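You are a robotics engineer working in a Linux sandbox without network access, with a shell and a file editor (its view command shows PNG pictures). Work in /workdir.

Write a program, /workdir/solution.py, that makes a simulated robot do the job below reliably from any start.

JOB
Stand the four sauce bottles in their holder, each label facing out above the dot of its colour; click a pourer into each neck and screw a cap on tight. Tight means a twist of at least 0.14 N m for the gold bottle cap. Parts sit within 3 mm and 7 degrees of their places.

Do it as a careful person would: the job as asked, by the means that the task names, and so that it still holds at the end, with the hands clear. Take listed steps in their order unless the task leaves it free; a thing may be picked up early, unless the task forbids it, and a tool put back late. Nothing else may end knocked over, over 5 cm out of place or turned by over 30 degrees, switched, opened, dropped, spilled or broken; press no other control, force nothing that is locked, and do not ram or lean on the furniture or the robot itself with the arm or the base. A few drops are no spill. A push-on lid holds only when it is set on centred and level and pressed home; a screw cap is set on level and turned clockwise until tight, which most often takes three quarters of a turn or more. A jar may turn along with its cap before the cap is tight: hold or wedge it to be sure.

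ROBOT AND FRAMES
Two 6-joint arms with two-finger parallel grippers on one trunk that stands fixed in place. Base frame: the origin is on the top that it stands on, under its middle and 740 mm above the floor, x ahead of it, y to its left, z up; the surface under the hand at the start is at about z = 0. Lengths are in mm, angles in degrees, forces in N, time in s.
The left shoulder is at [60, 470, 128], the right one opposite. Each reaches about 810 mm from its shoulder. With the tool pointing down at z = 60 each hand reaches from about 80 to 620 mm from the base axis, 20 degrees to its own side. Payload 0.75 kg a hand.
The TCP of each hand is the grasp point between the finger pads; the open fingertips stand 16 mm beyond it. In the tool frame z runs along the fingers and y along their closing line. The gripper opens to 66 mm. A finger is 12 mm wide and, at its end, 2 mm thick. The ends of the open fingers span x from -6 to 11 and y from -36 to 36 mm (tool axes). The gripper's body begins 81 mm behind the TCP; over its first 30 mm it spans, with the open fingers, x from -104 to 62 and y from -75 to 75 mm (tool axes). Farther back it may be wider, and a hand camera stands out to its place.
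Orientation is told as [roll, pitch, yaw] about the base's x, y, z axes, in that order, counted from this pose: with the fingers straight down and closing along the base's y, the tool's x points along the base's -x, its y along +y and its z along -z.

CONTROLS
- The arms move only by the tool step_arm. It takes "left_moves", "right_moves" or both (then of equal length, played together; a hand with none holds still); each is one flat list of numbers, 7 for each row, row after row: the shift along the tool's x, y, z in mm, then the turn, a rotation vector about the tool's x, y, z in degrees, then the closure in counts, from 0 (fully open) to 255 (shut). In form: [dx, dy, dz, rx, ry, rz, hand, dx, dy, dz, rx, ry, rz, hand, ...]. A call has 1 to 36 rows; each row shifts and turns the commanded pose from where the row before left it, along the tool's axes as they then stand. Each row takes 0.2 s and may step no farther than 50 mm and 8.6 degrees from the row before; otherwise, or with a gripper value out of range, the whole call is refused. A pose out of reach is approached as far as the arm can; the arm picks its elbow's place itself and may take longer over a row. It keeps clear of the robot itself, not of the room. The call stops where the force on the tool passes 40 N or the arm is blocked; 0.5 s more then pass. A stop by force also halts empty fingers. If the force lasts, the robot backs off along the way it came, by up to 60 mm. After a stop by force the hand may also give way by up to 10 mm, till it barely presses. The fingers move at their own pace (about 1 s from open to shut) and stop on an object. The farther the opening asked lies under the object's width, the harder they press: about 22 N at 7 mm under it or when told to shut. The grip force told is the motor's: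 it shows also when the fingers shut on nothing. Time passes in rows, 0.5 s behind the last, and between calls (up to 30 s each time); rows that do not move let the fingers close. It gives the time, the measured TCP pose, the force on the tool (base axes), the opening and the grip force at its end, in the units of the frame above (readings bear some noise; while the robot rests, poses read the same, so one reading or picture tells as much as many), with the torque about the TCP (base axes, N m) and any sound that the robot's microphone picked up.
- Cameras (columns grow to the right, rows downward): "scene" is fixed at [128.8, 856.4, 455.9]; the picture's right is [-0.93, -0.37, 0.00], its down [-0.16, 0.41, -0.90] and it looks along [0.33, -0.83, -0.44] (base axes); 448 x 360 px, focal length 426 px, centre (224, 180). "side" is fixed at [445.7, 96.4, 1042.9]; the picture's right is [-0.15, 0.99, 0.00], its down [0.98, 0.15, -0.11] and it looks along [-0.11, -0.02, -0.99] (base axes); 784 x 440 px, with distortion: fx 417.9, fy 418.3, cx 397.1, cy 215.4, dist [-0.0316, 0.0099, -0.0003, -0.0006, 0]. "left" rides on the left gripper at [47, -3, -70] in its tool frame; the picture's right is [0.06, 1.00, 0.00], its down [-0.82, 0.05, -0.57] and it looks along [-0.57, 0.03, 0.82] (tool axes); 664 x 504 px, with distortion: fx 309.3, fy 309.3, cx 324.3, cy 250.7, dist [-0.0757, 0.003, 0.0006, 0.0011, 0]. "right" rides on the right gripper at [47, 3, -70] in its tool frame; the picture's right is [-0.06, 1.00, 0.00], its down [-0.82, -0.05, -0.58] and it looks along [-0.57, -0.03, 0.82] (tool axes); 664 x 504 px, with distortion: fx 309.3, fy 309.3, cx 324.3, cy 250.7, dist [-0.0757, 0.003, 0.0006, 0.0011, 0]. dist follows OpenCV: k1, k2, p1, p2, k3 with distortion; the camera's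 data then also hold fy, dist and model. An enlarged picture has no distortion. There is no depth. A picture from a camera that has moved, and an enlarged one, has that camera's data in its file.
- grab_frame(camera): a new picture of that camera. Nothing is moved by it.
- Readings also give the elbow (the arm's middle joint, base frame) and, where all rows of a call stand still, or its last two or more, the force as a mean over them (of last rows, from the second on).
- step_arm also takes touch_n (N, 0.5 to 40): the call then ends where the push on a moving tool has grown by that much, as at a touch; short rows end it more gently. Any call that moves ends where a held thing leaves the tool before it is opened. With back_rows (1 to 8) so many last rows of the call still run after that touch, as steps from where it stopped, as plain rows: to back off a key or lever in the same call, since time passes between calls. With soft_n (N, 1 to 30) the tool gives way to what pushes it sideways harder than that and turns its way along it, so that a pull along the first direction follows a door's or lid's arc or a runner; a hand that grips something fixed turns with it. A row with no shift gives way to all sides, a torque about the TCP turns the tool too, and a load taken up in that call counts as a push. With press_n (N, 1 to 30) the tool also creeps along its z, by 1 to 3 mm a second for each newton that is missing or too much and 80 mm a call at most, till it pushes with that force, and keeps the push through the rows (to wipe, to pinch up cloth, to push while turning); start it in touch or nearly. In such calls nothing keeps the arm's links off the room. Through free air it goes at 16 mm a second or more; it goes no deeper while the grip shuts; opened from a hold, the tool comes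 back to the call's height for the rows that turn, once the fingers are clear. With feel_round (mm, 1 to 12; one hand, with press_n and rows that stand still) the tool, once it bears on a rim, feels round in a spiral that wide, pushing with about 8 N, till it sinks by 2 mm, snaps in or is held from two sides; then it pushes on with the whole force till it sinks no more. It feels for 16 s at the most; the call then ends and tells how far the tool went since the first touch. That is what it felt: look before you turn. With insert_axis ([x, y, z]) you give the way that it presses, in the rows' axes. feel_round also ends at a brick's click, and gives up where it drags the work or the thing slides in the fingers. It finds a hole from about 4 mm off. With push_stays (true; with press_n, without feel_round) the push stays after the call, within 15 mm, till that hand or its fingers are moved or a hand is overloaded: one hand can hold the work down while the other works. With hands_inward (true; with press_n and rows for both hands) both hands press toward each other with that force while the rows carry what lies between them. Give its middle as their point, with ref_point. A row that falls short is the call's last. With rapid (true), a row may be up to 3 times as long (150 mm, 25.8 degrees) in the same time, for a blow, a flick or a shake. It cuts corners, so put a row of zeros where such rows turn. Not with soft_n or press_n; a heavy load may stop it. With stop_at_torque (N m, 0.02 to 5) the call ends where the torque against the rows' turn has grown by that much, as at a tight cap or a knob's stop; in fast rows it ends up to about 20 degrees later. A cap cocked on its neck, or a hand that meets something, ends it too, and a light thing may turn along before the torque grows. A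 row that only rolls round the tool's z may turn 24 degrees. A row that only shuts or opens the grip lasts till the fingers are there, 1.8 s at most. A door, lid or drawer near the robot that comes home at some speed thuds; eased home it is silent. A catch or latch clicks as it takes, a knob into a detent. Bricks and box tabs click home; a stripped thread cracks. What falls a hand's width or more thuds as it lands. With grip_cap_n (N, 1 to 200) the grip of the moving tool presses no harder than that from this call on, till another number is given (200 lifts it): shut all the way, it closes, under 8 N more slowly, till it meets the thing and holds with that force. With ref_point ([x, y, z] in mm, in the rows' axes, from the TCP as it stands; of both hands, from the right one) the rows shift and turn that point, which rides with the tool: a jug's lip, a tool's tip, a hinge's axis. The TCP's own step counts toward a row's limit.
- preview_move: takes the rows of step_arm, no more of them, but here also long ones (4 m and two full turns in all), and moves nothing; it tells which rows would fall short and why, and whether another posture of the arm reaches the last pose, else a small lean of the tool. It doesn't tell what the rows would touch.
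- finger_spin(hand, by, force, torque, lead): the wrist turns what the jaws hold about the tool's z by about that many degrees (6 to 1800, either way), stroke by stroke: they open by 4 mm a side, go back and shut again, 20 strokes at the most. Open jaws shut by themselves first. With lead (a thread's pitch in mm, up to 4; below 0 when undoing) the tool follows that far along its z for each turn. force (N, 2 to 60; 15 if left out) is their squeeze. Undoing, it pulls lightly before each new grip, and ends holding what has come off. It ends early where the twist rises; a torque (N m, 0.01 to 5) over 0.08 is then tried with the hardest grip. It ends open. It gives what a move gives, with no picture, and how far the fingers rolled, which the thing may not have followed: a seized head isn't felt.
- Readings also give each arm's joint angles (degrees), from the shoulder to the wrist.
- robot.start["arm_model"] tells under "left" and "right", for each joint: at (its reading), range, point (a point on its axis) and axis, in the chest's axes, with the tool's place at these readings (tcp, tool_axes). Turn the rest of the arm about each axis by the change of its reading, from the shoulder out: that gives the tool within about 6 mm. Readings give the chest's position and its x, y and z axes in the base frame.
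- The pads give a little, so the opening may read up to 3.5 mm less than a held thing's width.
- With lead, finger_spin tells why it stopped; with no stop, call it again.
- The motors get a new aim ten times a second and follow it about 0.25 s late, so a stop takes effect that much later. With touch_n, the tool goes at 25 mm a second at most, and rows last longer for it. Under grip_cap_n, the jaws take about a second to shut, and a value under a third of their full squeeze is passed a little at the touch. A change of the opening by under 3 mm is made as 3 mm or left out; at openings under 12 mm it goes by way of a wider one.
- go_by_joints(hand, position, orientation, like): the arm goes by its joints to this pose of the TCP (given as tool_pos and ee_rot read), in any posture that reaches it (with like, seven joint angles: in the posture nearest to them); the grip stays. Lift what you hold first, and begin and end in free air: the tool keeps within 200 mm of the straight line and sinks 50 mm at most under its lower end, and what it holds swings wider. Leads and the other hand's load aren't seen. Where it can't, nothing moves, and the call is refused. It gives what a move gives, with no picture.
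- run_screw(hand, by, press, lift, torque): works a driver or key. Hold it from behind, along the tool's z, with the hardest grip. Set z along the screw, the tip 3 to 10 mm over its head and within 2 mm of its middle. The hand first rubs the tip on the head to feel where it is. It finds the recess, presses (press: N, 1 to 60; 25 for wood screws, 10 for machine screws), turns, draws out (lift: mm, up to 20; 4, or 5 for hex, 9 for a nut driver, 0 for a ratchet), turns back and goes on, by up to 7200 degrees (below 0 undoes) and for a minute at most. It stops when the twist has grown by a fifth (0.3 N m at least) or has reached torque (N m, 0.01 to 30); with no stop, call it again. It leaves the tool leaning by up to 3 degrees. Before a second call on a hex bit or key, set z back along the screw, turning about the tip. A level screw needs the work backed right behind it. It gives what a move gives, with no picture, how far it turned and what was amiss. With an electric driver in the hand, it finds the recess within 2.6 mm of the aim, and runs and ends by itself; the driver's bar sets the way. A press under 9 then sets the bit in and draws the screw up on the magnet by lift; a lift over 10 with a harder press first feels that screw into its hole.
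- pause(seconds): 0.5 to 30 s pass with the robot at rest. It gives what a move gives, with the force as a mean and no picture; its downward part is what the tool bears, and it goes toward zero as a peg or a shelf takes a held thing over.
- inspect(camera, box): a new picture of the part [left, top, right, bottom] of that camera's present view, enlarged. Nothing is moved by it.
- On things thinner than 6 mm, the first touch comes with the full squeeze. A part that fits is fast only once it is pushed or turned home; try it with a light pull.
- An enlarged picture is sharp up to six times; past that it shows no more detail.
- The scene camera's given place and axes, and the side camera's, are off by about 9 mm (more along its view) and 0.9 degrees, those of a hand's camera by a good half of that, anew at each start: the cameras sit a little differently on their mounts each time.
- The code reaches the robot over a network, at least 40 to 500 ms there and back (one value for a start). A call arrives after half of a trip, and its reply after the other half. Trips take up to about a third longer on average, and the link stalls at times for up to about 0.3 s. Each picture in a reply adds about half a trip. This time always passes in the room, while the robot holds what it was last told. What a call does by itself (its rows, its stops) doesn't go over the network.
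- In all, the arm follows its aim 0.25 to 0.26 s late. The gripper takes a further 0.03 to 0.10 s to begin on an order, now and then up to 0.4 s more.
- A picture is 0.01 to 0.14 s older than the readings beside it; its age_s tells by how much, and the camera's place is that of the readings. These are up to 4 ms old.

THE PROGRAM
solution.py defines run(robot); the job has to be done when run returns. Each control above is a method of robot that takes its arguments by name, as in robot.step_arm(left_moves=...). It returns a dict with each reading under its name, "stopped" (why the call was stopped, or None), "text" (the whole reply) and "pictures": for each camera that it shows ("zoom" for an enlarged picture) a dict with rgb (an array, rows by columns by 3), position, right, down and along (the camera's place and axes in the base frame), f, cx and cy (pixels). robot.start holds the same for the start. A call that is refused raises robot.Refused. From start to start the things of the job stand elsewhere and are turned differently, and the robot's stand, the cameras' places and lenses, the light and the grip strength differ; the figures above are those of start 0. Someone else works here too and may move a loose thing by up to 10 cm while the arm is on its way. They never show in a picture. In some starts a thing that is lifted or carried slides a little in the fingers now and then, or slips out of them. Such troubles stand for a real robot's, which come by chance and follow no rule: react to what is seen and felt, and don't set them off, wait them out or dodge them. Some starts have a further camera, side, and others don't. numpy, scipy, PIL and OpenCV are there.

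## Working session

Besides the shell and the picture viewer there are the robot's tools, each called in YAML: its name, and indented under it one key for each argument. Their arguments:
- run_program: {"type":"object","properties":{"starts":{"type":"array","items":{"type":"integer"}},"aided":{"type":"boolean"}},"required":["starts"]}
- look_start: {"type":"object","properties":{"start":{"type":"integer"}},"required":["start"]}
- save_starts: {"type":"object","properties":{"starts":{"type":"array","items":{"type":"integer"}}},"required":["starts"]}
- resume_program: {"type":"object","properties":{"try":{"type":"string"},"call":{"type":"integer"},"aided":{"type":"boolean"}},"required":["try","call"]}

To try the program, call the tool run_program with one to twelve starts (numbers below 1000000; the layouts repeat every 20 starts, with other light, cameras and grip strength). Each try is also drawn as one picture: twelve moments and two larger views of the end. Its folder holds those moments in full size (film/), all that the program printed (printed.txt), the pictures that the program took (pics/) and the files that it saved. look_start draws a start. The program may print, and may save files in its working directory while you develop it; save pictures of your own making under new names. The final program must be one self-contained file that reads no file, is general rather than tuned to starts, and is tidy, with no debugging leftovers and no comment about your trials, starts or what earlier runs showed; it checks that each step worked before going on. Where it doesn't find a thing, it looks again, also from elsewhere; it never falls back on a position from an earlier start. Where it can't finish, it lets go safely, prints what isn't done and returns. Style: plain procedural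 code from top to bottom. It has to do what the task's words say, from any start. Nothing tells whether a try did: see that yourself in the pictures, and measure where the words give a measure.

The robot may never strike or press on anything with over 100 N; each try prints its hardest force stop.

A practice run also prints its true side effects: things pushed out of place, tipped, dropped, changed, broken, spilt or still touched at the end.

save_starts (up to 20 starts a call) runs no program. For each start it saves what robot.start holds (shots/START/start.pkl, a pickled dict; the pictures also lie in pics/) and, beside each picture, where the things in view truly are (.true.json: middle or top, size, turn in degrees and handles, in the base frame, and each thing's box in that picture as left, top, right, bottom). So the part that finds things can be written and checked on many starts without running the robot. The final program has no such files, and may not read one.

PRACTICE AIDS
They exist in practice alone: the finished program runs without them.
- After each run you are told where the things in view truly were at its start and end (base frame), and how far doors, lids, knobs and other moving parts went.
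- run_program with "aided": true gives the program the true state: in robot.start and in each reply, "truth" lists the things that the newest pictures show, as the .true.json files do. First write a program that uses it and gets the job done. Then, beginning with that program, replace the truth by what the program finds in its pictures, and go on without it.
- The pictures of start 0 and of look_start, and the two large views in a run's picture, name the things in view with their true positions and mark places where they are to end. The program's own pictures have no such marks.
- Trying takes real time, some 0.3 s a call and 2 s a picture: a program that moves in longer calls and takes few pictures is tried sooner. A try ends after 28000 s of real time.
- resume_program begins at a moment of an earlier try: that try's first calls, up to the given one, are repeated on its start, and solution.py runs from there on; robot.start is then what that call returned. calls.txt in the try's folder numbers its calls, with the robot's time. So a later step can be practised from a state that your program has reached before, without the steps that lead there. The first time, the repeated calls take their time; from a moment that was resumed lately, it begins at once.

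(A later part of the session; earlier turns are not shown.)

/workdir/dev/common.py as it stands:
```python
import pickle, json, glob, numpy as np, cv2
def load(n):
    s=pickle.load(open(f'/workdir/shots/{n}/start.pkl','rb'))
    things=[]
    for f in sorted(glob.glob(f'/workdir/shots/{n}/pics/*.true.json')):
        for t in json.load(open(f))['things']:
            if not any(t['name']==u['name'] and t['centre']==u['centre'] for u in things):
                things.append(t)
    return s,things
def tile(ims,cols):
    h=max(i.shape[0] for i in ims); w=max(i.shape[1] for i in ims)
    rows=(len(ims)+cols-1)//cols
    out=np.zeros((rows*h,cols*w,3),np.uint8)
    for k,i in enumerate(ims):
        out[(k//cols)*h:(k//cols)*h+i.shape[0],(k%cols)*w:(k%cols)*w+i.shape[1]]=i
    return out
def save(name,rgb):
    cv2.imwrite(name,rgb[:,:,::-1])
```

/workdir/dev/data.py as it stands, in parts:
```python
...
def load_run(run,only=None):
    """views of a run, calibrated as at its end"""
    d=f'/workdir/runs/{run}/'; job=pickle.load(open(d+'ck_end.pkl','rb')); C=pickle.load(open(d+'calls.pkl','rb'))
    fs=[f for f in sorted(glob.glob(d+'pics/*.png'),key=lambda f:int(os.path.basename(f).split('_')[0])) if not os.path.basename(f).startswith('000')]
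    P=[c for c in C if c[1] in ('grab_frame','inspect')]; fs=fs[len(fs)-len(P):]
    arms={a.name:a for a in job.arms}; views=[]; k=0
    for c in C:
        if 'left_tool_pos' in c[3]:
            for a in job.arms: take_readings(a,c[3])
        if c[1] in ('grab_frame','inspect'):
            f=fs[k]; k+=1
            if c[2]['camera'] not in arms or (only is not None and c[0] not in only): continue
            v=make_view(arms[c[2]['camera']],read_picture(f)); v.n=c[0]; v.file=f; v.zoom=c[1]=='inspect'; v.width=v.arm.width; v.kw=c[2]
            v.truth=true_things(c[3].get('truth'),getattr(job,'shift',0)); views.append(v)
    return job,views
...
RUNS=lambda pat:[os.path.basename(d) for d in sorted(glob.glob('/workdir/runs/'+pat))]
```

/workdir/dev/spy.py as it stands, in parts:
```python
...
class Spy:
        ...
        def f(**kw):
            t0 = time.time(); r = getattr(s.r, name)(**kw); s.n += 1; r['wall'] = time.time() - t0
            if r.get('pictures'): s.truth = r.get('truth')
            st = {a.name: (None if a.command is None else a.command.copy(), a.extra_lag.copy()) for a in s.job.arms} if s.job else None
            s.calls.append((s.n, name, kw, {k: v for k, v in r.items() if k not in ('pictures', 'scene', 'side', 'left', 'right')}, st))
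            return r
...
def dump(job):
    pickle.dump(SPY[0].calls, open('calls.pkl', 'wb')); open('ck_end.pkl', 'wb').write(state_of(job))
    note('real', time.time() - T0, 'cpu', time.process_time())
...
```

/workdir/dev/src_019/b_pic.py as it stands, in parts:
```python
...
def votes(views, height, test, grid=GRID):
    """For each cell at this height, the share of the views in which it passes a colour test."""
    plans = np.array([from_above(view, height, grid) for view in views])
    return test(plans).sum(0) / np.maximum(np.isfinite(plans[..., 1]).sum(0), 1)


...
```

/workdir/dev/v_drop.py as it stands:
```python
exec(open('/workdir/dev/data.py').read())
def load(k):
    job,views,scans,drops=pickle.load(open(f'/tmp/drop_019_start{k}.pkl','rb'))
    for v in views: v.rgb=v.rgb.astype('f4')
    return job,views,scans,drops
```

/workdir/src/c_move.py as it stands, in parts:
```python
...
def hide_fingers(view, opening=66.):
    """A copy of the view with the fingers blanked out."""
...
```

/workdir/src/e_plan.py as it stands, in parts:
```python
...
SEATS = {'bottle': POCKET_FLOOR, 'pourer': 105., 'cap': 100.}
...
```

```bash
cd /workdir; sed -n '/DROPPED bottle/,$p' runs/020_start0/say.txt | grep -v -E "== done|^[0-9]+ plan" | cut -c1-190 | head -90
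```

```text
127 DROPPED bottle from 59.77 [225. 290.   0.] -> [159.12 280.78   0.  ] tilt 90 yaw -26.00
127 PICK bottle right [ 418.59 -206.79    0.  ] lean 0 cost 2
130   locate bottle [ 420.29 -205.61   -0.  ] 1.00 err [ 1.2  0.6 -0. ] tilt 0 dyaw 88
132   locate bottle [ 420.05 -204.74   -0.17] 0.96 err [ 0.9  1.5 -0.2] tilt 0 dyaw 89
134   trim [-0.56 -0.35  0.98] 1
135   closed 42.80 21.80
144 DROPPED bottle from 46.26 [ 375. -175.    0.] -> [424.12 -90.22   0.  ] tilt 90 yaw -145.00
178 EXAMINE pourer [258.  50.   0.] -> [pourer [257.33  48.47  -0.  ] 0 yaw 0] 0.94 err [ 0.2 -0.3 -0. ] tilt 0
185 EXAMINE cap [369. 350.   0.] -> [fallen cap [368.54 350.69   0.  ] 90 yaw 330] 0.70 err [-0.6 -0.1  6. ] tilt 90
191 EXAMINE bottle [768. 623.   0.] -> None 0.31 err [103.9 366.2   0. ] tilt 0 dyaw 114
197 EXAMINE bottle [771. 620.   0.] -> None 0.30 err [106.9 363.2   0. ] tilt 0 dyaw 114
203 EXAMINE bottle [771. 623.   0.] -> None 0.30 err [106.9 366.2   0. ] tilt 0 dyaw 114
209 EXAMINE pourer [498. 419.   0.] -> [pourer [497.44 417.3   -0.  ] 0 yaw 0] 0.91 err [ 0.3  0.5 -0. ] tilt 0
214 EXAMINE bottle [ -15. -253.    0.] -> None 0.14 err [-439.1 -162.8    0. ] tilt 90 dyaw 145
222 EXAMINE bottle [-15. 275.   0.] -> None 0.17 err [-174.1   -5.8    0. ] tilt 90 dyaw 26
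255 EXAMINE bottle [768. 614.   0.] -> None 0.30 err [103.9 357.2   0. ] tilt 0 dyaw 114
263 EXAMINE cap [ 402. -334.    0.] -> [fallen cap [ 404.43 -334.86    0.  ] 90 yaw 168] 0.90 err [0.3 0.4 3. ] tilt 90
272 EXAMINE bottle [ -15. -343.    0.] -> None 0.22 err [-439.1 -252.8    0. ] tilt 90 dyaw 145
278 EXAMINE bottle [ 771. -325.    0.] -> None 0.30 err [ 346.9 -234.8    0. ] tilt 90 dyaw 145
286 EXAMINE bottle [ 771. -289.    0.] -> None 0.27 err [ 346.9 -198.8    0. ] tilt 90 dyaw 145
293 EXAMINE bottle [ 771. -286.    0.] -> None 0.26 err [ 346.9 -195.8    0. ] tilt 90 dyaw 145
299 EXAMINE bottle [ 771. -394.    0.] -> None 0.30 err [ 346.9 -303.8    0. ] tilt 90 dyaw 145
308 EXAMINE bottle [ 21. 623.   0.] -> None 0.06 err [-138.1  342.2    0. ] tilt 90 dyaw 26
308 stock h(276,168) l(552,2) b(411,331) p(199,405) p(328,301) b(665,257) c(277,-246) c(308,-63) p(257,48) Fc(369,351) p(497,417) Fc(404,-335)
308 RAISE fallen cap 90 relay lean after 14 [330. 395.   0.] 45.00
308 PICK fallen cap left [368.54 350.69   0.  ] lean 14 cost 4
311   locate fallen cap [368.54 350.69   0.  ] 0.67 err [-0.6 -0.1  6. ] tilt 90 dyaw 92
313   locate fallen cap [369.09 350.74   0.33] 0.64 err [-0.  -0.   6.3] tilt 90 dyaw 92
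314   trim [-0.02 -0.39 -0.91] 0
315   closed 32.10 21.90
315 SET DOWN [330. 395.   0.]
318   in hand [ 6.12  0.   26.35] lean 0.2 0.64 w 32.10 at [330.12 394.76  36.37] err [-1.  -0.   7.4] tilt 90 dyaw 91
320   let go at [330.62 395.01   0.49] [0.30 -1.80 11.10]
356 EXAMINE cap [324. 401.   0.] -> [fallen cap [325.34 399.34   0.  ] 90 yaw 42] 0.86 err [-0.8 -0.4  6. ] tilt 90
362 EXAMINE bottle [768. 617.   0.] -> None 0.30 err [103.9 360.2   0. ] tilt 0 dyaw 114
369 EXAMINE bottle [768. 620.   0.] -> None 0.30 err [103.9 363.2   0. ] tilt 0 dyaw 114
376 EXAMINE bottle [768. 623.   0.] -> None 0.30 err [103.9 366.2   0. ] tilt 0 dyaw 114
382 EXAMINE bottle [771. 620.   0.] -> None 0.30 err [106.9 363.2   0. ] tilt 0 dyaw 114
388 EXAMINE bottle [771. 623.   0.] -> None 0.30 err [106.9 366.2   0. ] tilt 0 dyaw 114
395 EXAMINE bottle [-15. 266.   0.] -> None 0.19 err [-174.1  -14.8    0. ] tilt 90 dyaw 26
401 EXAMINE bottle [ -15. -262.    0.] -> None 0.24 err [-439.1 -171.8    0. ] tilt 90 dyaw 145
434 EXAMINE bottle [771. 620.   0.] -> None 0.30 err [106.9 363.2   0. ] tilt 0 dyaw 114
441 EXAMINE bottle [771. 623.   0.] -> None 0.30 err [106.9 366.2   0. ] tilt 0 dyaw 114
448 EXAMINE cap [ 402. -334.    0.] -> [fallen cap [ 404.43 -334.86    0.  ] 90 yaw 168] 0.90 err [0.3 0.4 3. ] tilt 90
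457 EXAMINE bottle [ -15. -346.    0.] -> None 0.21 err [-439.1 -255.8    0. ] tilt 90 dyaw 145
463 EXAMINE bottle [ 708. -502.    0.] -> None 0.10 err [ 283.9 -411.8    0. ] tilt 90 dyaw 145
472 EXAMINE bottle [ 18. 623.   0.] -> None 0.06 err [-141.1  342.2    0. ] tilt 90 dyaw 26
480 EXAMINE bottle [ 771. -352.    0.] -> None 0.30 err [ 346.9 -261.8    0. ] tilt 90 dyaw 145
487 EXAMINE bottle [ 771. -349.    0.] -> None 0.30 err [ 346.9 -258.8    0. ] tilt 90 dyaw 145
487 stock h(276,168) l(552,2) b(410,331) p(199,406) p(327,301) p(258,49) b(664,256) c(277,-246) p(497,417) c(308,-62) Fc(325,399) Fc(404,-335)
487 RAISE fallen cap 90 swing lean after 35 [330. 395.   0.] 285.00
487 PICK fallen cap left [325.34 399.34   0.  ] lean 35 cost 4
491   locate fallen cap [324.14 398.76   0.51] 0.93 err [-2.  -1.   6.5] tilt 90 dyaw 89
493   locate fallen cap [324.76 399.39   0.31] 0.92 err [-1.4 -0.4  6.3] tilt 90 dyaw 89
495   trim [ 0.55  0.5  -1.06] 1
496   closed 31.90 22.10
496 SET DOWN [330. 395.   0.]
499   in hand [12.76 -0.   28.57] lean 0.0 0.92 w 31.90 at [330.81 395.01  35.64] err [-1.3 -1.8  2.6] tilt 19 dyaw 61
501   let go at [331.49 395.04   0.44] [-1.20 4.00 12.00]
536 EXAMINE bottle [768. 617.   0.] -> None 0.30 err [103.9 360.2   0. ] tilt 0 dyaw 114
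543 EXAMINE bottle [768. 620.   0.] -> None 0.30 err [103.9 363.2   0. ] tilt 0 dyaw 114
550 EXAMINE bottle [768. 623.   0.] -> None 0.30 err [103.9 366.2   0. ] tilt 0 dyaw 114
556 EXAMINE bottle [771. 620.   0.] -> None 0.30 err [106.9 363.2   0. ] tilt 0 dyaw 114
563 EXAMINE bottle [771. 623.   0.] -> None 0.30 err [106.9 366.2   0. ] tilt 0 dyaw 114
570 EXAMINE cap [327. 410.   0.] -> [cap [329.03 405.34   0.  ] 0 yaw 0] 0.99 err [-2.1 -1.4  0. ] tilt 0
575 EXAMINE bottle [ -15. -259.    0.] -> None 0.24 err [-439.1 -168.8    0. ] tilt 90 dyaw 145
584 EXAMINE bottle [-15. 287.   0.] -> None 0.15 err [-174.1    6.2    0. ] tilt 90 dyaw 26
618 EXAMINE bottle [771. 617.   0.] -> None 0.30 err [106.9 360.2   0. ] tilt 0 dyaw 114
624 EXAMINE bottle [771. 620.   0.] -> None 0.30 err [106.9 363.2   0. ] tilt 0 dyaw 114
630 EXAMINE bottle [771. 623.   0.] -> None 0.30 err [106.9 366.2   0. ] tilt 0 dyaw 114
637 EXAMINE cap [ 402. -337.    0.] -> [fallen cap [ 404.59 -334.97    0.  ] 90 yaw 168] 0.90 err [0.5 0.3 3. ] tilt 90
646 EXAMINE bottle [ -15. -340.    0.] -> None 0.22 err [-439.1 -249.8    0. ] tilt 90 dyaw 145
655 EXAMINE bottle [ 15. 623.   0.] -> None 0.06 err [-144.1  342.2    0. ] tilt 90 dyaw 26
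663 EXAMINE bottle [ 771. -361.    0.] -> None 0.30 err [ 346.9 -270.8    0. ] tilt 90 dyaw 145
670 EXAMINE bottle [ 771. -358.    0.] -> None 0.31 err [ 346.9 -267.8    0. ] tilt 90 dyaw 145
670 stock h(276,168) l(552,2) b(411,331) p(198,405) p(327,301) p(258,50) b(664,257) c(277,-246) p(496,418) c(308,-62) c(329,405) Fc(405,-335)
670 RAISE fallen cap 90 swing lean after 49 [ 405. -340.    0.] 105.00
670 PICK fallen cap right [ 404.59 -334.97    0.  ] lean 21 cost 3
674   locate fallen cap [ 405.23 -334.97    0.09] 0.93 err [1.1 0.3 3.1] tilt 90 dyaw 91
676   locate fallen cap [ 405.86 -334.97    0.1 ] 0.93 err [1.7 0.3 3.1] tilt 90 dyaw 91
679   trim [-0.11  0.48 -0.11] 2
680   closed 31.00 22.10
680 SET DOWN [ 405. -340.    0.]
683   in hand [18.47 -0.   24.46] lean 0.6 0.93 w 31.00 at [ 404.74 -341.49   35.49] err [2.6 0.7 1.5] tilt 20 dyaw 105
685   let go at [ 405.29 -339.77   -0.34] [-1.10 -1.60 7.20]
721 EXAMINE bottle [768. 617.   0.] -> None 0.30 err [103.9 360.2   0. ] tilt 0 dyaw 114
728 EXAMINE bottle [768. 620.   0.] -> None 0.30 err [103.9 363.2   0. ] tilt 0 dyaw 114
734 EXAMINE bottle [768. 623.   0.] -> None 0.30 err [103.9 366.2   0. ] tilt 0 dyaw 114
741 EXAMINE bottle [771. 620.   0.] -> None 0.30 err [106.9 363.2   0. ] tilt 0 dyaw 114
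748 EXAMINE bottle [771. 623.   0.] -> None 0.30 err [106.9 366.2   0. ] tilt 0 dyaw 114
```

```bash
cd /workdir && for k in 2 9 36; do echo "--- $k"; grep -B9 -m1 -E "TROUBLE" runs/020_start$k/say.txt | cut -c1-230; done
```

```text
--- 2
636 SET DOWN [ 225. -115.    0.]
639   in hand [15.26 -0.   22.61] lean 0.4 0.93 w 24.10 at [ 226.37 -114.82   35.42] err [3.5 3.2 5.4] tilt 47 dyaw -111
641   let go at [ 225.4  -112.65    2.77] [2.70 0.10 9.20]
644 == done [0 0 0 0] clock 1348.70
674 EXAMINE bottle [ -15. -244.    0.] -> None 0.00 err [-316.8   69.     0. ] tilt 90 dyaw -165
679 EXAMINE bottle [-15. 260.   0.] -> None 0.00 err [-360.8 -140.     0. ] tilt 0 dyaw 91
686 EXAMINE pourer [ 216. -124.    0.] -> [fallen pourer [ 213.21 -121.94    0.  ] 63 yaw 156] 0.88 err [3.4 1.1 9. ] tilt 64
693 EXAMINE bottle [693. 623.   0.] -> None 0.27 err [188.2 282.    0. ] tilt 0 dyaw 9
700 EXAMINE cap [ 387. -385.    0.] -> [fallen cap [ 391.62 -386.75    0.  ] 90 yaw 342] 0.88 err [7.8 4.3 7. ] tilt 90
703 TROUBLE it found no way there; nothing moved 0.88 None
--- 9
307   locate fallen pourer [212.48 420.74  -1.82] 0.74 err [4.4 0.6 7.2] tilt 117 dyaw -83
308   trim [-0.59  1.02  0.67] 0
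309   closed 23.80 33.40
309 SET DOWN [270. 410.   0.]
312   in hand [-7.09  0.   24.04] lean 0.3 0.74 w 21.30 at [273.15 408.13  37.32] err [-0.9  1.   2.3] tilt 150 dyaw 173
314   let go at [271.2  409.35  -1.48] [2.50 -0.50 3.40]
317 == done [0 0 0 0] clock 631.10
349 EXAMINE pourer [276. 404.   0.] -> [fallen pourer [276.41 403.16   0.  ] 117 yaw 108] 0.78 err [ 2.3  1.1 10. ] tilt 117
355 EXAMINE bottle [774. 608.   0.] -> None 0.30 err [193.9 247.9   0. ] tilt 0 dyaw -180
357 TROUBLE it found no way there; nothing moved 0.30 [5 0.06]
--- 36
217 EXAMINE bottle [-15. 623.   0.] -> None 0.32 err [-117.   368.2    0. ] tilt 0 dyaw -26
248 EXAMINE bottle [ 297. -622.    0.] -> None 0.03 err [-142.  -252.8    0. ] tilt 90 dyaw 117
254 EXAMINE bottle [ 300. -622.    0.] -> None 0.03 err [-139.  -252.8    0. ] tilt 90 dyaw 117
260 EXAMINE bottle [ 237. -625.    0.] -> None 0.03 err [-202.  -255.8    0. ] tilt 90 dyaw 117
265 EXAMINE bottle [ -15. -313.    0.] -> None 0.15 err [-454.    56.2    0. ] tilt 90 dyaw 117
271 EXAMINE bottle [ -15. -625.    0.] -> None 0.03 err [-454.  -255.8    0. ] tilt 90 dyaw 117
280 EXAMINE bottle [-15. 623.   0.] -> None 0.32 err [-117.   368.2    0. ] tilt 0 dyaw -26
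287 EXAMINE bottle [ 681. -625.    0.] -> None 0.31 err [ 112.  -316.8    0. ] tilt 90 dyaw 170
288   step {} roll -143 foot [ 669.57 -625.61  102.17] tq 0.37 w 64.20 stops so far: 1, the hardest at 40 N | stopped in row 10 (right hand): the force on the tool passed its limit at 40 N (the readings are from after the stop); t
288 TROUBLE the right arm was stopped: stopped in row 10 (right hand): the force on the tool passed its limit at 40 N (the readings are from after the stop); the commanded pose is now the measured one 0.31 None
```

```bash
cd /workdir && python3 - <<'EOF'
import pickle,numpy as np
for k in (14,16,36):
    C=pickle.load(open(f'/workdir/runs/020_start{k}/calls.pkl','rb'))
    for i,c in enumerate(C):
        if c[3].get('stopped') and 'force' in c[3]['stopped']:
            h='left' if 'left_moves' in c[2] else 'right'
            pv=[d for d in C[:i] if h+'_tool_pos' in d[3]][-1]
            print(k,c[0],h,'from',pv[3][h+'_tool_pos'],'at',c[3][h+'_tool_pos'],c[3][h+'_ee_rot'],c[3][h+'_joint angles'],c[3][h+'_force'],c[3]['stopped'][10:18],c[3]['stopped'][70:82])
EOF
grep -E "TROUBLE" -B4 runs/020_start14/say.txt | grep -v "== done" | cut -c1-200 | head -60
```

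```text
14 71 left from [414.7, 421.9, 35.4] at [405.6, 422.5, 23.7] [3.3, -1.1, -47.1] [8.9, 9.3, 0.0, 120.3, -2.7, 47.5, -36.4] [-0.3, -0.3, -7.5]  row 3 ( t 44 N (the 
14 295 right from [528.6, -178.3, 216.9] at [664.2, -271.9, 215.1] [34.8, 4.1, -54.5] [13.3, 40.0, 0.0, 38.7, 16.7, 70.4, 67.8] [12.6, 1.0, 11.2]  row 18   at 51 N (th
14 821 left from [598.6, 596.6, 204.3] at [642.4, 537.5, 191.7] [-9.8, 35.1, -126.5] [4.6, 42.7, 0.0, 38.9, -34.9, 88.0, -120.9] [15.5, -3.8, 9.4]  row 20  at 40 N (the
14 1549 right from [71.4, -624.9, 242.2] at [562.9, -656.5, 253.9] [12.7, 39.4, 118.3] [-6.7, 26.7, 0.0, 56.5, -39.5, 85.0, -121.2] [9.2, 1.9, 10.7]  row 19   at 46 N (th
16 1336 right from [328.9, -474.7, 301.3] at [666.0, -486.4, 207.4] [34.5, -0.9, -140.5] [7.7, 42.8, 0.0, 34.9, -29.4, 83.9, 146.2] [7.6, 5.0, 8.8]  row 21   at 51 N (th
16 1410 right from [328.5, -475.8, 305.5] at [666.8, -486.0, 205.3] [35.1, -0.1, -140.9] [7.8, 42.0, 0.0, 36.9, -29.7, 82.2, 147.8] [15.3, 5.3, 10.6]  row 21   at 48 N (th
36 288 right from [588.5, -706.0, 209.5] at [651.8, -596.0, 156.0] [8.4, 23.7, 138.6] [-5.4, 45.7, 0.0, 36.2, -20.7, 83.9, -142.7] [14.6, -0.6, 9.9]  row 10   at 40 N (th
36 357 right from [328.9, -475.7, 301.3] at [661.1, -486.6, 203.4] [20.0, 39.6, 148.3] [11.0, 42.9, 0.0, 39.2, -41.5, 83.8, -130.7] [10.8, 5.4, 9.9]  row 22   at 59 N (th
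36 435 right from [328.4, -477.8, 301.2] at [660.4, -487.0, 202.1] [18.5, 39.6, 146.5] [10.8, 42.6, 0.0, 39.8, -40.8, 83.6, -129.4] [9.3, 3.6, 7.5]  row 22   at 60 N (th
36 512 right from [327.4, -476.8, 302.5] at [660.6, -487.2, 202.4] [18.3, 39.7, 146.2] [10.8, 42.5, 0.0, 39.9, -40.9, 83.5, -129.1] [14.7, 5.2, 10.1]  row 22   at 66 N (th
36 589 right from [327.7, -475.3, 300.7] at [659.0, -487.9, 204.0] [17.8, 39.9, 145.3] [10.8, 42.2, 0.0, 40.2, -40.9, 83.6, -128.5] [10.8, 4.1, 10.3]  row 21   at 46 N (th
36 658 right from [327.8, -477.6, 307.5] at [660.7, -488.6, 204.0] [18.7, 39.6, 146.9] [10.7, 42.5, 0.0, 39.6, -40.9, 83.5, -129.9] [9.1, 3.6, 7.9]  row 22   at 53 N (th
36 733 right from [328.8, -476.6, 302.9] at [660.9, -489.1, 204.9] [20.2, 39.7, 148.4] [10.8, 42.7, 0.0, 39.5, -41.6, 83.6, -130.8] [5.4, 3.8, 8.2]  row 22   at 59 N (th
36 804 right from [328.4, -476.9, 302.6] at [658.9, -489.1, 205.1] [18.4, 39.5, 145.7] [10.7, 42.7, 0.0, 39.0, -40.8, 84.5, -129.5] [4.6, 2.6, 8.3]  row 21   at 47 N (th
36 879 right from [326.7, -475.8, 302.4] at [659.4, -489.0, 205.9] [18.6, 39.7, 146.2] [10.7, 42.5, 0.0, 39.3, -41.0, 84.1, -129.6] [3.4, 3.2, 8.5]  row 22   at 46 N (th
36 953 right from [328.0, -477.0, 301.9] at [660.5, -488.3, 203.8] [19.7, 39.2, 147.7] [10.8, 43.1, 0.0, 38.7, -41.1, 84.3, -130.8] [9.2, 5.1, 10.3]  row 22   at 63 N (th
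36 1030 right from [329.5, -476.3, 301.2] at [659.5, -488.3, 203.8] [19.1, 39.7, 146.7] [10.8, 42.6, 0.0, 39.7, -41.3, 83.9, -129.5] [2.5, 3.8, 8.2]  row 22   at 50 N (th
36 1100 right from [327.5, -476.2, 302.6] at [660.0, -487.2, 205.3] [18.0, 39.8, 145.7] [10.8, 42.7, 0.0, 39.1, -40.8, 84.0, -129.2] [7.4, 4.0, 8.0]  row 22   at 46 N (th
36 1175 right from [590.9, -708.4, 202.7] at [589.8, -706.3, 191.0] [-31.1, 28.3, 177.1] [-37.1, 47.2, 0.0, 32.5, 41.2, 95.1, 143.5] [-13.3, 10.0, -7.0]  row 5 ( at 40 N (the
36 1249 right from [328.9, -476.2, 306.1] at [659.5, -487.7, 204.2] [19.3, 39.3, 147.4] [10.8, 42.7, 0.0, 39.2, -40.9, 84.1, -130.5] [3.8, 3.8, 7.8]  row 22   at 47 N (th
255 EXAMINE bottle [-15. 245.   0.] -> None 0.00 err [-163.2  -74.5    0. ] tilt 0 dyaw 72
260 EXAMINE bottle [ -15. -274.    0.] -> None 0.00 err [-262.2 -125.5    5. ] tilt 90 dyaw -152
267 EXAMINE bottle [480. 347.   0.] -> [fallen bottle [478.33 336.71   0.  ] 90 yaw 228] 0.76 err [-0.8 -0.8  0. ] tilt 90 dyaw 177
295   step {} roll 68 foot [ 687.54 -248.56  156.4 ] tq -0.10 w 63.80 stops so far: 2, the hardest at 51 N | stopped in row 18 (right hand): the force on the tool passed its limit at 51 N (the reading
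295 TROUBLE the right arm was stopped: stopped in row 18 (right hand): the force on the tool passed its limit at 51 N (the readings are from after the stop); the commanded pose is now the measured one
--
751 PICK fallen bottle right [ 247.75 -148.26    0.  ] lean 7 cost 2
753   locate fallen bottle [ 249.75 -146.32    0.95] 0.65 err [2.6 2.2 5.9] tilt 90 dyaw 88
755   locate fallen bottle [ 251.58 -142.54    2.95] 0.63 err [4.4 6.  8. ] tilt 90 dyaw 88
756   trim [-0.47 -0.32  0.34] 0
757 TROUBLE the fingers missed a fallen bottle 0.63 [38 0.68]
--
803 EXAMINE bottle [-15. 206.   0.] -> None 0.00 err [-163.2 -113.5    0. ] tilt 0 dyaw 72
808 EXAMINE bottle [ -15. -283.    0.] -> None 0.00 err [-263.2 -133.5    5. ] tilt 90 dyaw -152
814 EXAMINE bottle [ 246. -133.    0.] -> [fallen bottle [ 249.99 -148.97    0.  ] 90 yaw 240] 0.73 err [1.8 0.5 5. ] tilt 90 dyaw -152
821   step {} roll 121 foot [648.46 554.   182.95] tq -0.58 w 65.50 stops so far: 3, the hardest at 51 N | stopped in row 20 (left hand): the force on the tool passed its limit at 40 N (the readings a
821 TROUBLE the left arm was stopped: stopped in row 20 (left hand): the force on the tool passed its limit at 40 N (the readings are from after the stop); the commanded pose is now the measured one 0
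--
912 PICK fallen bottle right [ 249.93 -149.75    0.  ] lean 14 cost 3
914   locate fallen bottle [ 252.01 -145.6    -0.17] 0.62 err [3.9 3.9 4.8] tilt 90 dyaw 88
916   locate fallen bottle [ 252.01 -147.67   -0.28] 0.57 err [3.9 1.8 4.7] tilt 90 dyaw 88
917   trim [ 0.56 -0.9  -0.52] 0
918 TROUBLE the fingers missed a fallen bottle 0.57 None
--
1024 PICK fallen bottle right [ 251.42 -149.72    0.  ] lean 21 cost 3
1026   locate fallen bottle [ 253.1  -146.21    2.55] 0.70 err [2.9 4.3 7.5] tilt 90 dyaw 88
1028   locate fallen bottle [ 254.82 -144.7     4.4 ] 0.71 err [4.7 5.8 9.4] tilt 90 dyaw 88
1029   trim [ 0.11 -1.13 -1.06] 0
1030 TROUBLE the fingers missed a fallen bottle 0.71 None
--
1130 PICK fallen bottle right [ 252.88 -148.98    0.  ] lean 14 cost 5
1132   locate fallen bottle [ 254.96 -146.9    -0.09] 0.61 err [3.8 2.6 4.9] tilt 90 dyaw 88
1134   locate fallen bottle [ 254.96 -144.82    0.  ] 0.56 err [3.8 4.7 5. ] tilt 90 dyaw 88
1135   trim [-1.13  0.23 -1.1 ] 0
1136 TROUBLE the fingers missed a fallen bottle 0.56 [13 0.23]
--
1471 PICK fallen bottle right [ 253.72 -150.5     0.  ] lean 21 cost 5
1473   locate fallen bottle [ 255.4  -147.01    2.57] 0.72 err [2.2 3.5 7.6] tilt 90 dyaw 89
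1475   locate fallen bottle [ 256.93 -143.73    5.5 ] 0.70 err [ 3.8  6.8 10.5] tilt 90 dyaw 89
1477   trim [-0.36 -0.84 -0.03] 1
1478 TROUBLE the fingers missed a fallen bottle 0.70 [67 0.75]
--
1534 EXAMINE pourer [276. 245.   0.] -> [fallen pourer [276.83 246.89   0.  ] 63 yaw 48] 0.70 err [-1.3  0.4  8. ] tilt 63
1541 EXAMINE cap [ 237. -160.    0.] -> None 0.43 err [ 60.8 109.5   0. ] tilt 0
1547 EXAMINE bottle [ -15. -625.    0.] -> None 0.18 err [-268.2 -474.5    5. ] tilt 90 dyaw -150
1549   step {} roll -121 foot [ 566.61 -704.07  211.34] tq -0.17 w 64.60 stops so far: 4, the hardest at 51 N | stopped in row 19 (right hand): the force on the tool passed its limit at 46 N (the read
1549 TROUBLE the right arm was stopped: stopped in row 19 (right hand): the force on the tool passed its limit at 46 N (the readings are from after the stop); the commanded pose is now the measured on
--
1643 PICK fallen bottle right [ 255.24 -148.26    0.  ] lean 14 cost 7
1645   locate fallen bottle [ 255.24 -146.19   -0.1 ] 0.61 err [2.1 4.3 4.9] tilt 90 dyaw 90
1647   locate fallen bottle [ 255.25 -148.26   -0.19] 0.57 err [2.1 2.2 4.8] tilt 90 dyaw 90
1649   trim [0.2  0.28 2.88] 1
1650 TROUBLE the fingers missed a fallen bottle 0.57 [5 0.09]
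```

View /workdir/runs/020_start36/film.png

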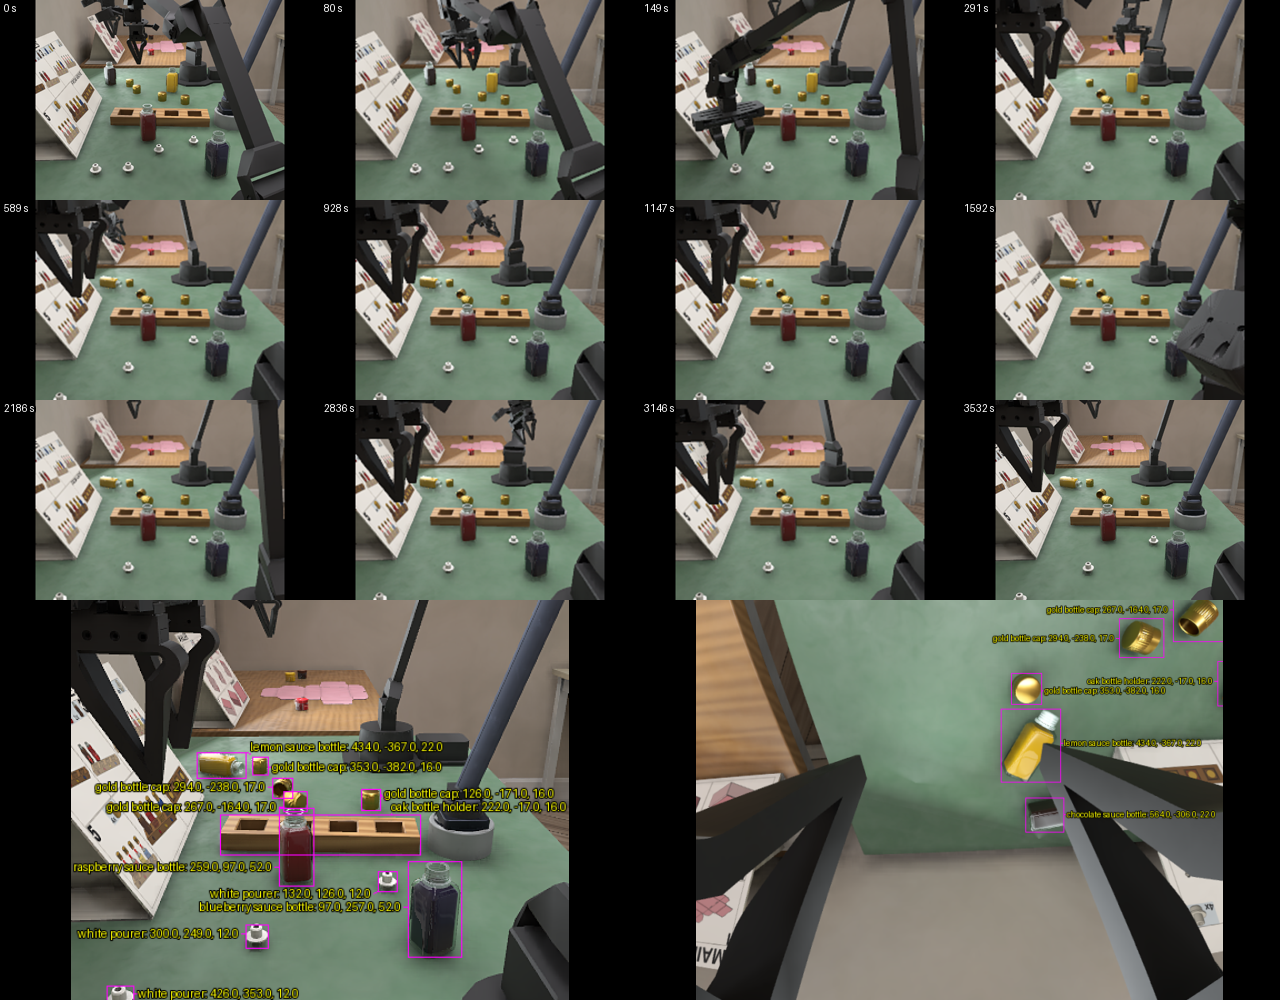

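```bash
cd /workdir && cat > /tmp/c.py <<'EOF'
exec(open('/workdir/dev/data.py').read())
ims=[];store={}
G=np.stack([*np.meshgrid(np.arange(-200, 1100, 6.), np.arange(-900, 900, 6.), indexing='ij')], -1); G=np.dstack([G,np.zeros(G.shape[:2])])
seen=set()
for run in RUNS('016_*')+RUNS('018_*'):
    k=int(run.split('start')[1])%20
    d=f'/workdir/runs/{run}/'
    C=pickle.load(open(d+'calls.pkl','rb'))
    ns=[c[0] for c in C if c[1]=='grab_frame'][:12]
    job,views=load_run(run,only=ns)
    first=sorted(glob.glob(d+'ck_[0-9]*.pkl'),key=lambda f:int(f.split('_')[-1][:-4]))[0]
    j0=pickle.load(open(first,'rb'))
    S=[hide_fingers(v) for v in views]
    for v in S: v.rgb=v.rgb.astype('f2')
    pickle.dump((j0,S),open(f'/tmp/first_{run}.pkl','wb'))
    for v in S: v.rgb=v.rgb.astype('f4')
    if k in seen: continue
    seen.add(k)
    V=votes(S,0,is_table,G)
    im=np.dstack([(V*255).astype('u1')]*3)[::-1,::-1].copy()
    L=[t for t in j0.things if t.kind=='leaflet'][0]
    far=[G[np.where(V[:,j]>.6)[0].max(),0,0] for j in range(V.shape[1]) if 300<abs(G[0,j,1])<520 and (V[:,j]>.6).any()]
    cv2.putText(im,'%d'%k,(2,14),0,.5,(255,0,0),1)
    print(k,'leaflet',L.p[:2].round(),'far edge',np.percentile(far,[10,50,90]),'max part x',max(t.p[0] for t in j0.things if t.kind in SEATS).round())
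    ims.append(im)
save('/workdir/view/tables.png',tile(ims,5))
EOF
python3 /tmp/c.py
```

```text
0 leaflet [552.   2.] far edge [760. 769. 772.] max part x 663.0
1 leaflet [555. 119.] far edge [784. 784. 784.] max part x 438.0
13 leaflet [528. 152.] far edge [526. 778. 778.] max part x 547.0
16 leaflet [447. -13.] far edge [664. 676. 682.] max part x 445.0
17 leaflet [567. 116.] far edge [623.2 778.  784. ] max part x 578.0
2 leaflet [513. -31.] far edge [712. 718. 736.] max part x 550.0
3 leaflet [516. -22.] far edge [736. 736. 742.] max part x 551.0
4 leaflet [507.  26.] far edge [724. 727. 730.] max part x 436.0
5 leaflet [525. 119.] far edge [569.8 730.  736. ] max part x 481.0
6 leaflet [489.  26.] far edge [724. 724. 724.] max part x 534.0
7 leaflet [555. -49.] far edge [772.  772.  783.4] max part x 464.0
8 leaflet [ 507. -115.] far edge [778. 778. 778.] max part x 487.0
10 leaflet [576.   8.] far edge [778. 778. 778.] max part x 530.0
11 leaflet [501. -61.] far edge [718. 727. 730.] max part x 618.0
12 leaflet [507. -97.] far edge [588.4 730.  736. ] max part x 529.0
14 leaflet [459.  65.] far edge [646.6 670.  676. ] max part x 481.0
15 leaflet [552.  14.] far edge [772. 775. 778.] max part x 590.0
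18 leaflet [561.  26.] far edge [772. 781. 784.] max part x 487.0
19 leaflet [552. 143.] far edge [568.6 778.  784. ] max part x 541.0
9 leaflet [558.  68.] far edge [772. 772. 778.] max part x 581.0
```

View /workdir/view/tables.png

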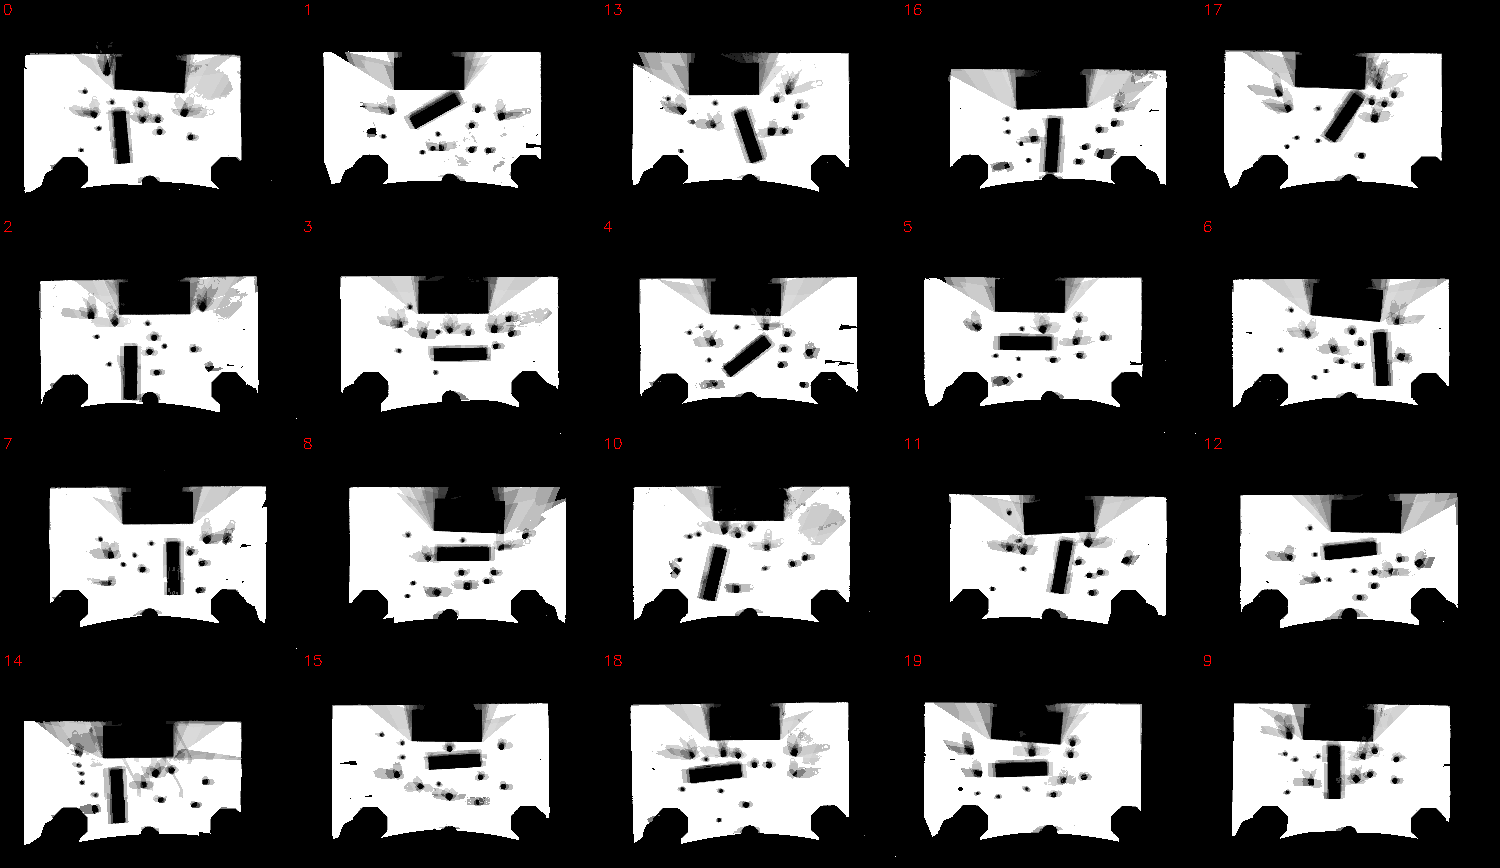

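```bash
cd /workdir && sed -n '/^6[0-9] DROPPED/,/^7[0-9] trouble/p' runs/020_start14/say.txt | cut -c1-220 | head; grep -E "^(4|5|6|7)[0-9] " runs/020_start14/say.txt | cut -c1-200 | head -24; python3 - <<'EOF'
import pickle,numpy as np
C=pickle.load(open(f'/workdir/runs/020_start14/calls.pkl','rb'))
print([ (c[0],c[3]['right_grip_width']) for c in C if c[0] in (757,918,1030,1136,1478,1650)])
for k,n in ((2,703),(9,357)):
    C=pickle.load(open(f'/workdir/runs/020_start{k}/calls.pkl','rb'))
    for c in C:
        if n-2<=c[0]<=n and c[1]=='step_arm':
            h='left' if 'left_moves' in c[2] else 'right'
            print(k,c[0],h,c[3][h+'_tool_pos'],c[3][h+'_joint angles'],[l for l in c[3]['text'].split('\n') if 'reach' in l])
EOF
```

```text
63 DROPPED pourer from 44.23 [375. 335.   0.] -> [406.16 419.5    0.  ] tilt 0 yaw 84.00
63 PICK pourer left [407.53 417.19  -0.  ] lean 0 cost 15
65   locate pourer [405.35 419.81  -0.  ] 0.92 err [-0.8  0.3 -0. ] tilt 0
67   locate pourer [405.52 419.55   0.07] 0.92 err [-0.6  0.1  0.1] tilt 0
71   step {} roll 36 foot [401.76 424.99  -7.13] tq 0.04 w 33.60 stops so far: 1, the hardest at 44 N | stopped in row 3 (left hand): the force on the tool passed its limit at 44 N (the readings are from after the stop);
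71 trouble the left arm was stopped: stopped in row 3 (left hand): the force on the tool passed its limit at 44 N (the readings are from after the stop); the commanded pose is now the measured one
45 survey [228.16 186.5    0.  ] 3.31 shift [-1.84 -0.5   0.  ]
45 stock h(228,186) l(456,65) b(148,319) b(295,35) b(361,-39) b(481,416) p(234,314) c(315,-334) p(309,397) p(408,417) p(360,399) c(177,-269) c(380,-134) c(204,-70)
45 dots 3.31 [0 1 2 3]
45 == done [0 0 0 0] clock 92.50
45 PICK pourer left [360.3  398.87  -0.  ] lean 0 cost 3
47   locate pourer [359.8  398.78  -0.  ] 1.00 err [-0.4  0.3 -0. ] tilt 0
49   locate pourer [359.87 398.48   0.27] 1.00 err [-0.3 -0.   0.3] tilt 0
53   trim [ 0.04 -0.89 -0.32] 3
54   closed 12.00 31.50
63 DROPPED pourer from 44.23 [375. 335.   0.] -> [406.16 419.5    0.  ] tilt 0 yaw 84.00
63 PICK pourer left [407.53 417.19  -0.  ] lean 0 cost 15
65   locate pourer [405.35 419.81  -0.  ] 0.92 err [-0.8  0.3 -0. ] tilt 0
67   locate pourer [405.52 419.55   0.07] 0.92 err [-0.6  0.1  0.1] tilt 0
71   step {} roll 36 foot [401.76 424.99  -7.13] tq 0.04 w 33.60 stops so far: 1, the hardest at 44 N | stopped in row 3 (left hand): the force on the tool passed its limit at 44 N (the readings are f
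71 trouble the left arm was stopped: stopped in row 3 (left hand): the force on the tool passed its limit at 44 N (the readings are from after the stop); the commanded pose is now the measured one
[(757, 51.5), (918, 51.3), (1030, 51.5), (1136, 51.1), (1478, 51.1), (1650, 51.1)]
2 701 right [326.2, -488.6, 297.3] [-0.5, -15.7, 0.0, 93.4, -4.8, 103.1, -4.1] []
2 702 left [51.4, 622.9, 235.7] [-65.7, -42.4, 0.0, 126.1, -20.9, 97.0, -52.6] ["left hand out of reach, approached as far as the arm can: row 11 (row 11: the arm would meet the robot's body; short by 7.0 mm and 1.0 degrees)"]
9 356 left [81.6, 645.5, 245.3] [-65.8, -33.9, 0.0, 118.6, -15.4, 98.5, -42.3] ["left hand out of reach, approached as far as the arm can: row 21 (row 21: the arm would meet the robot's body; short by 35.0 mm and 8.0 degrees)"]
```

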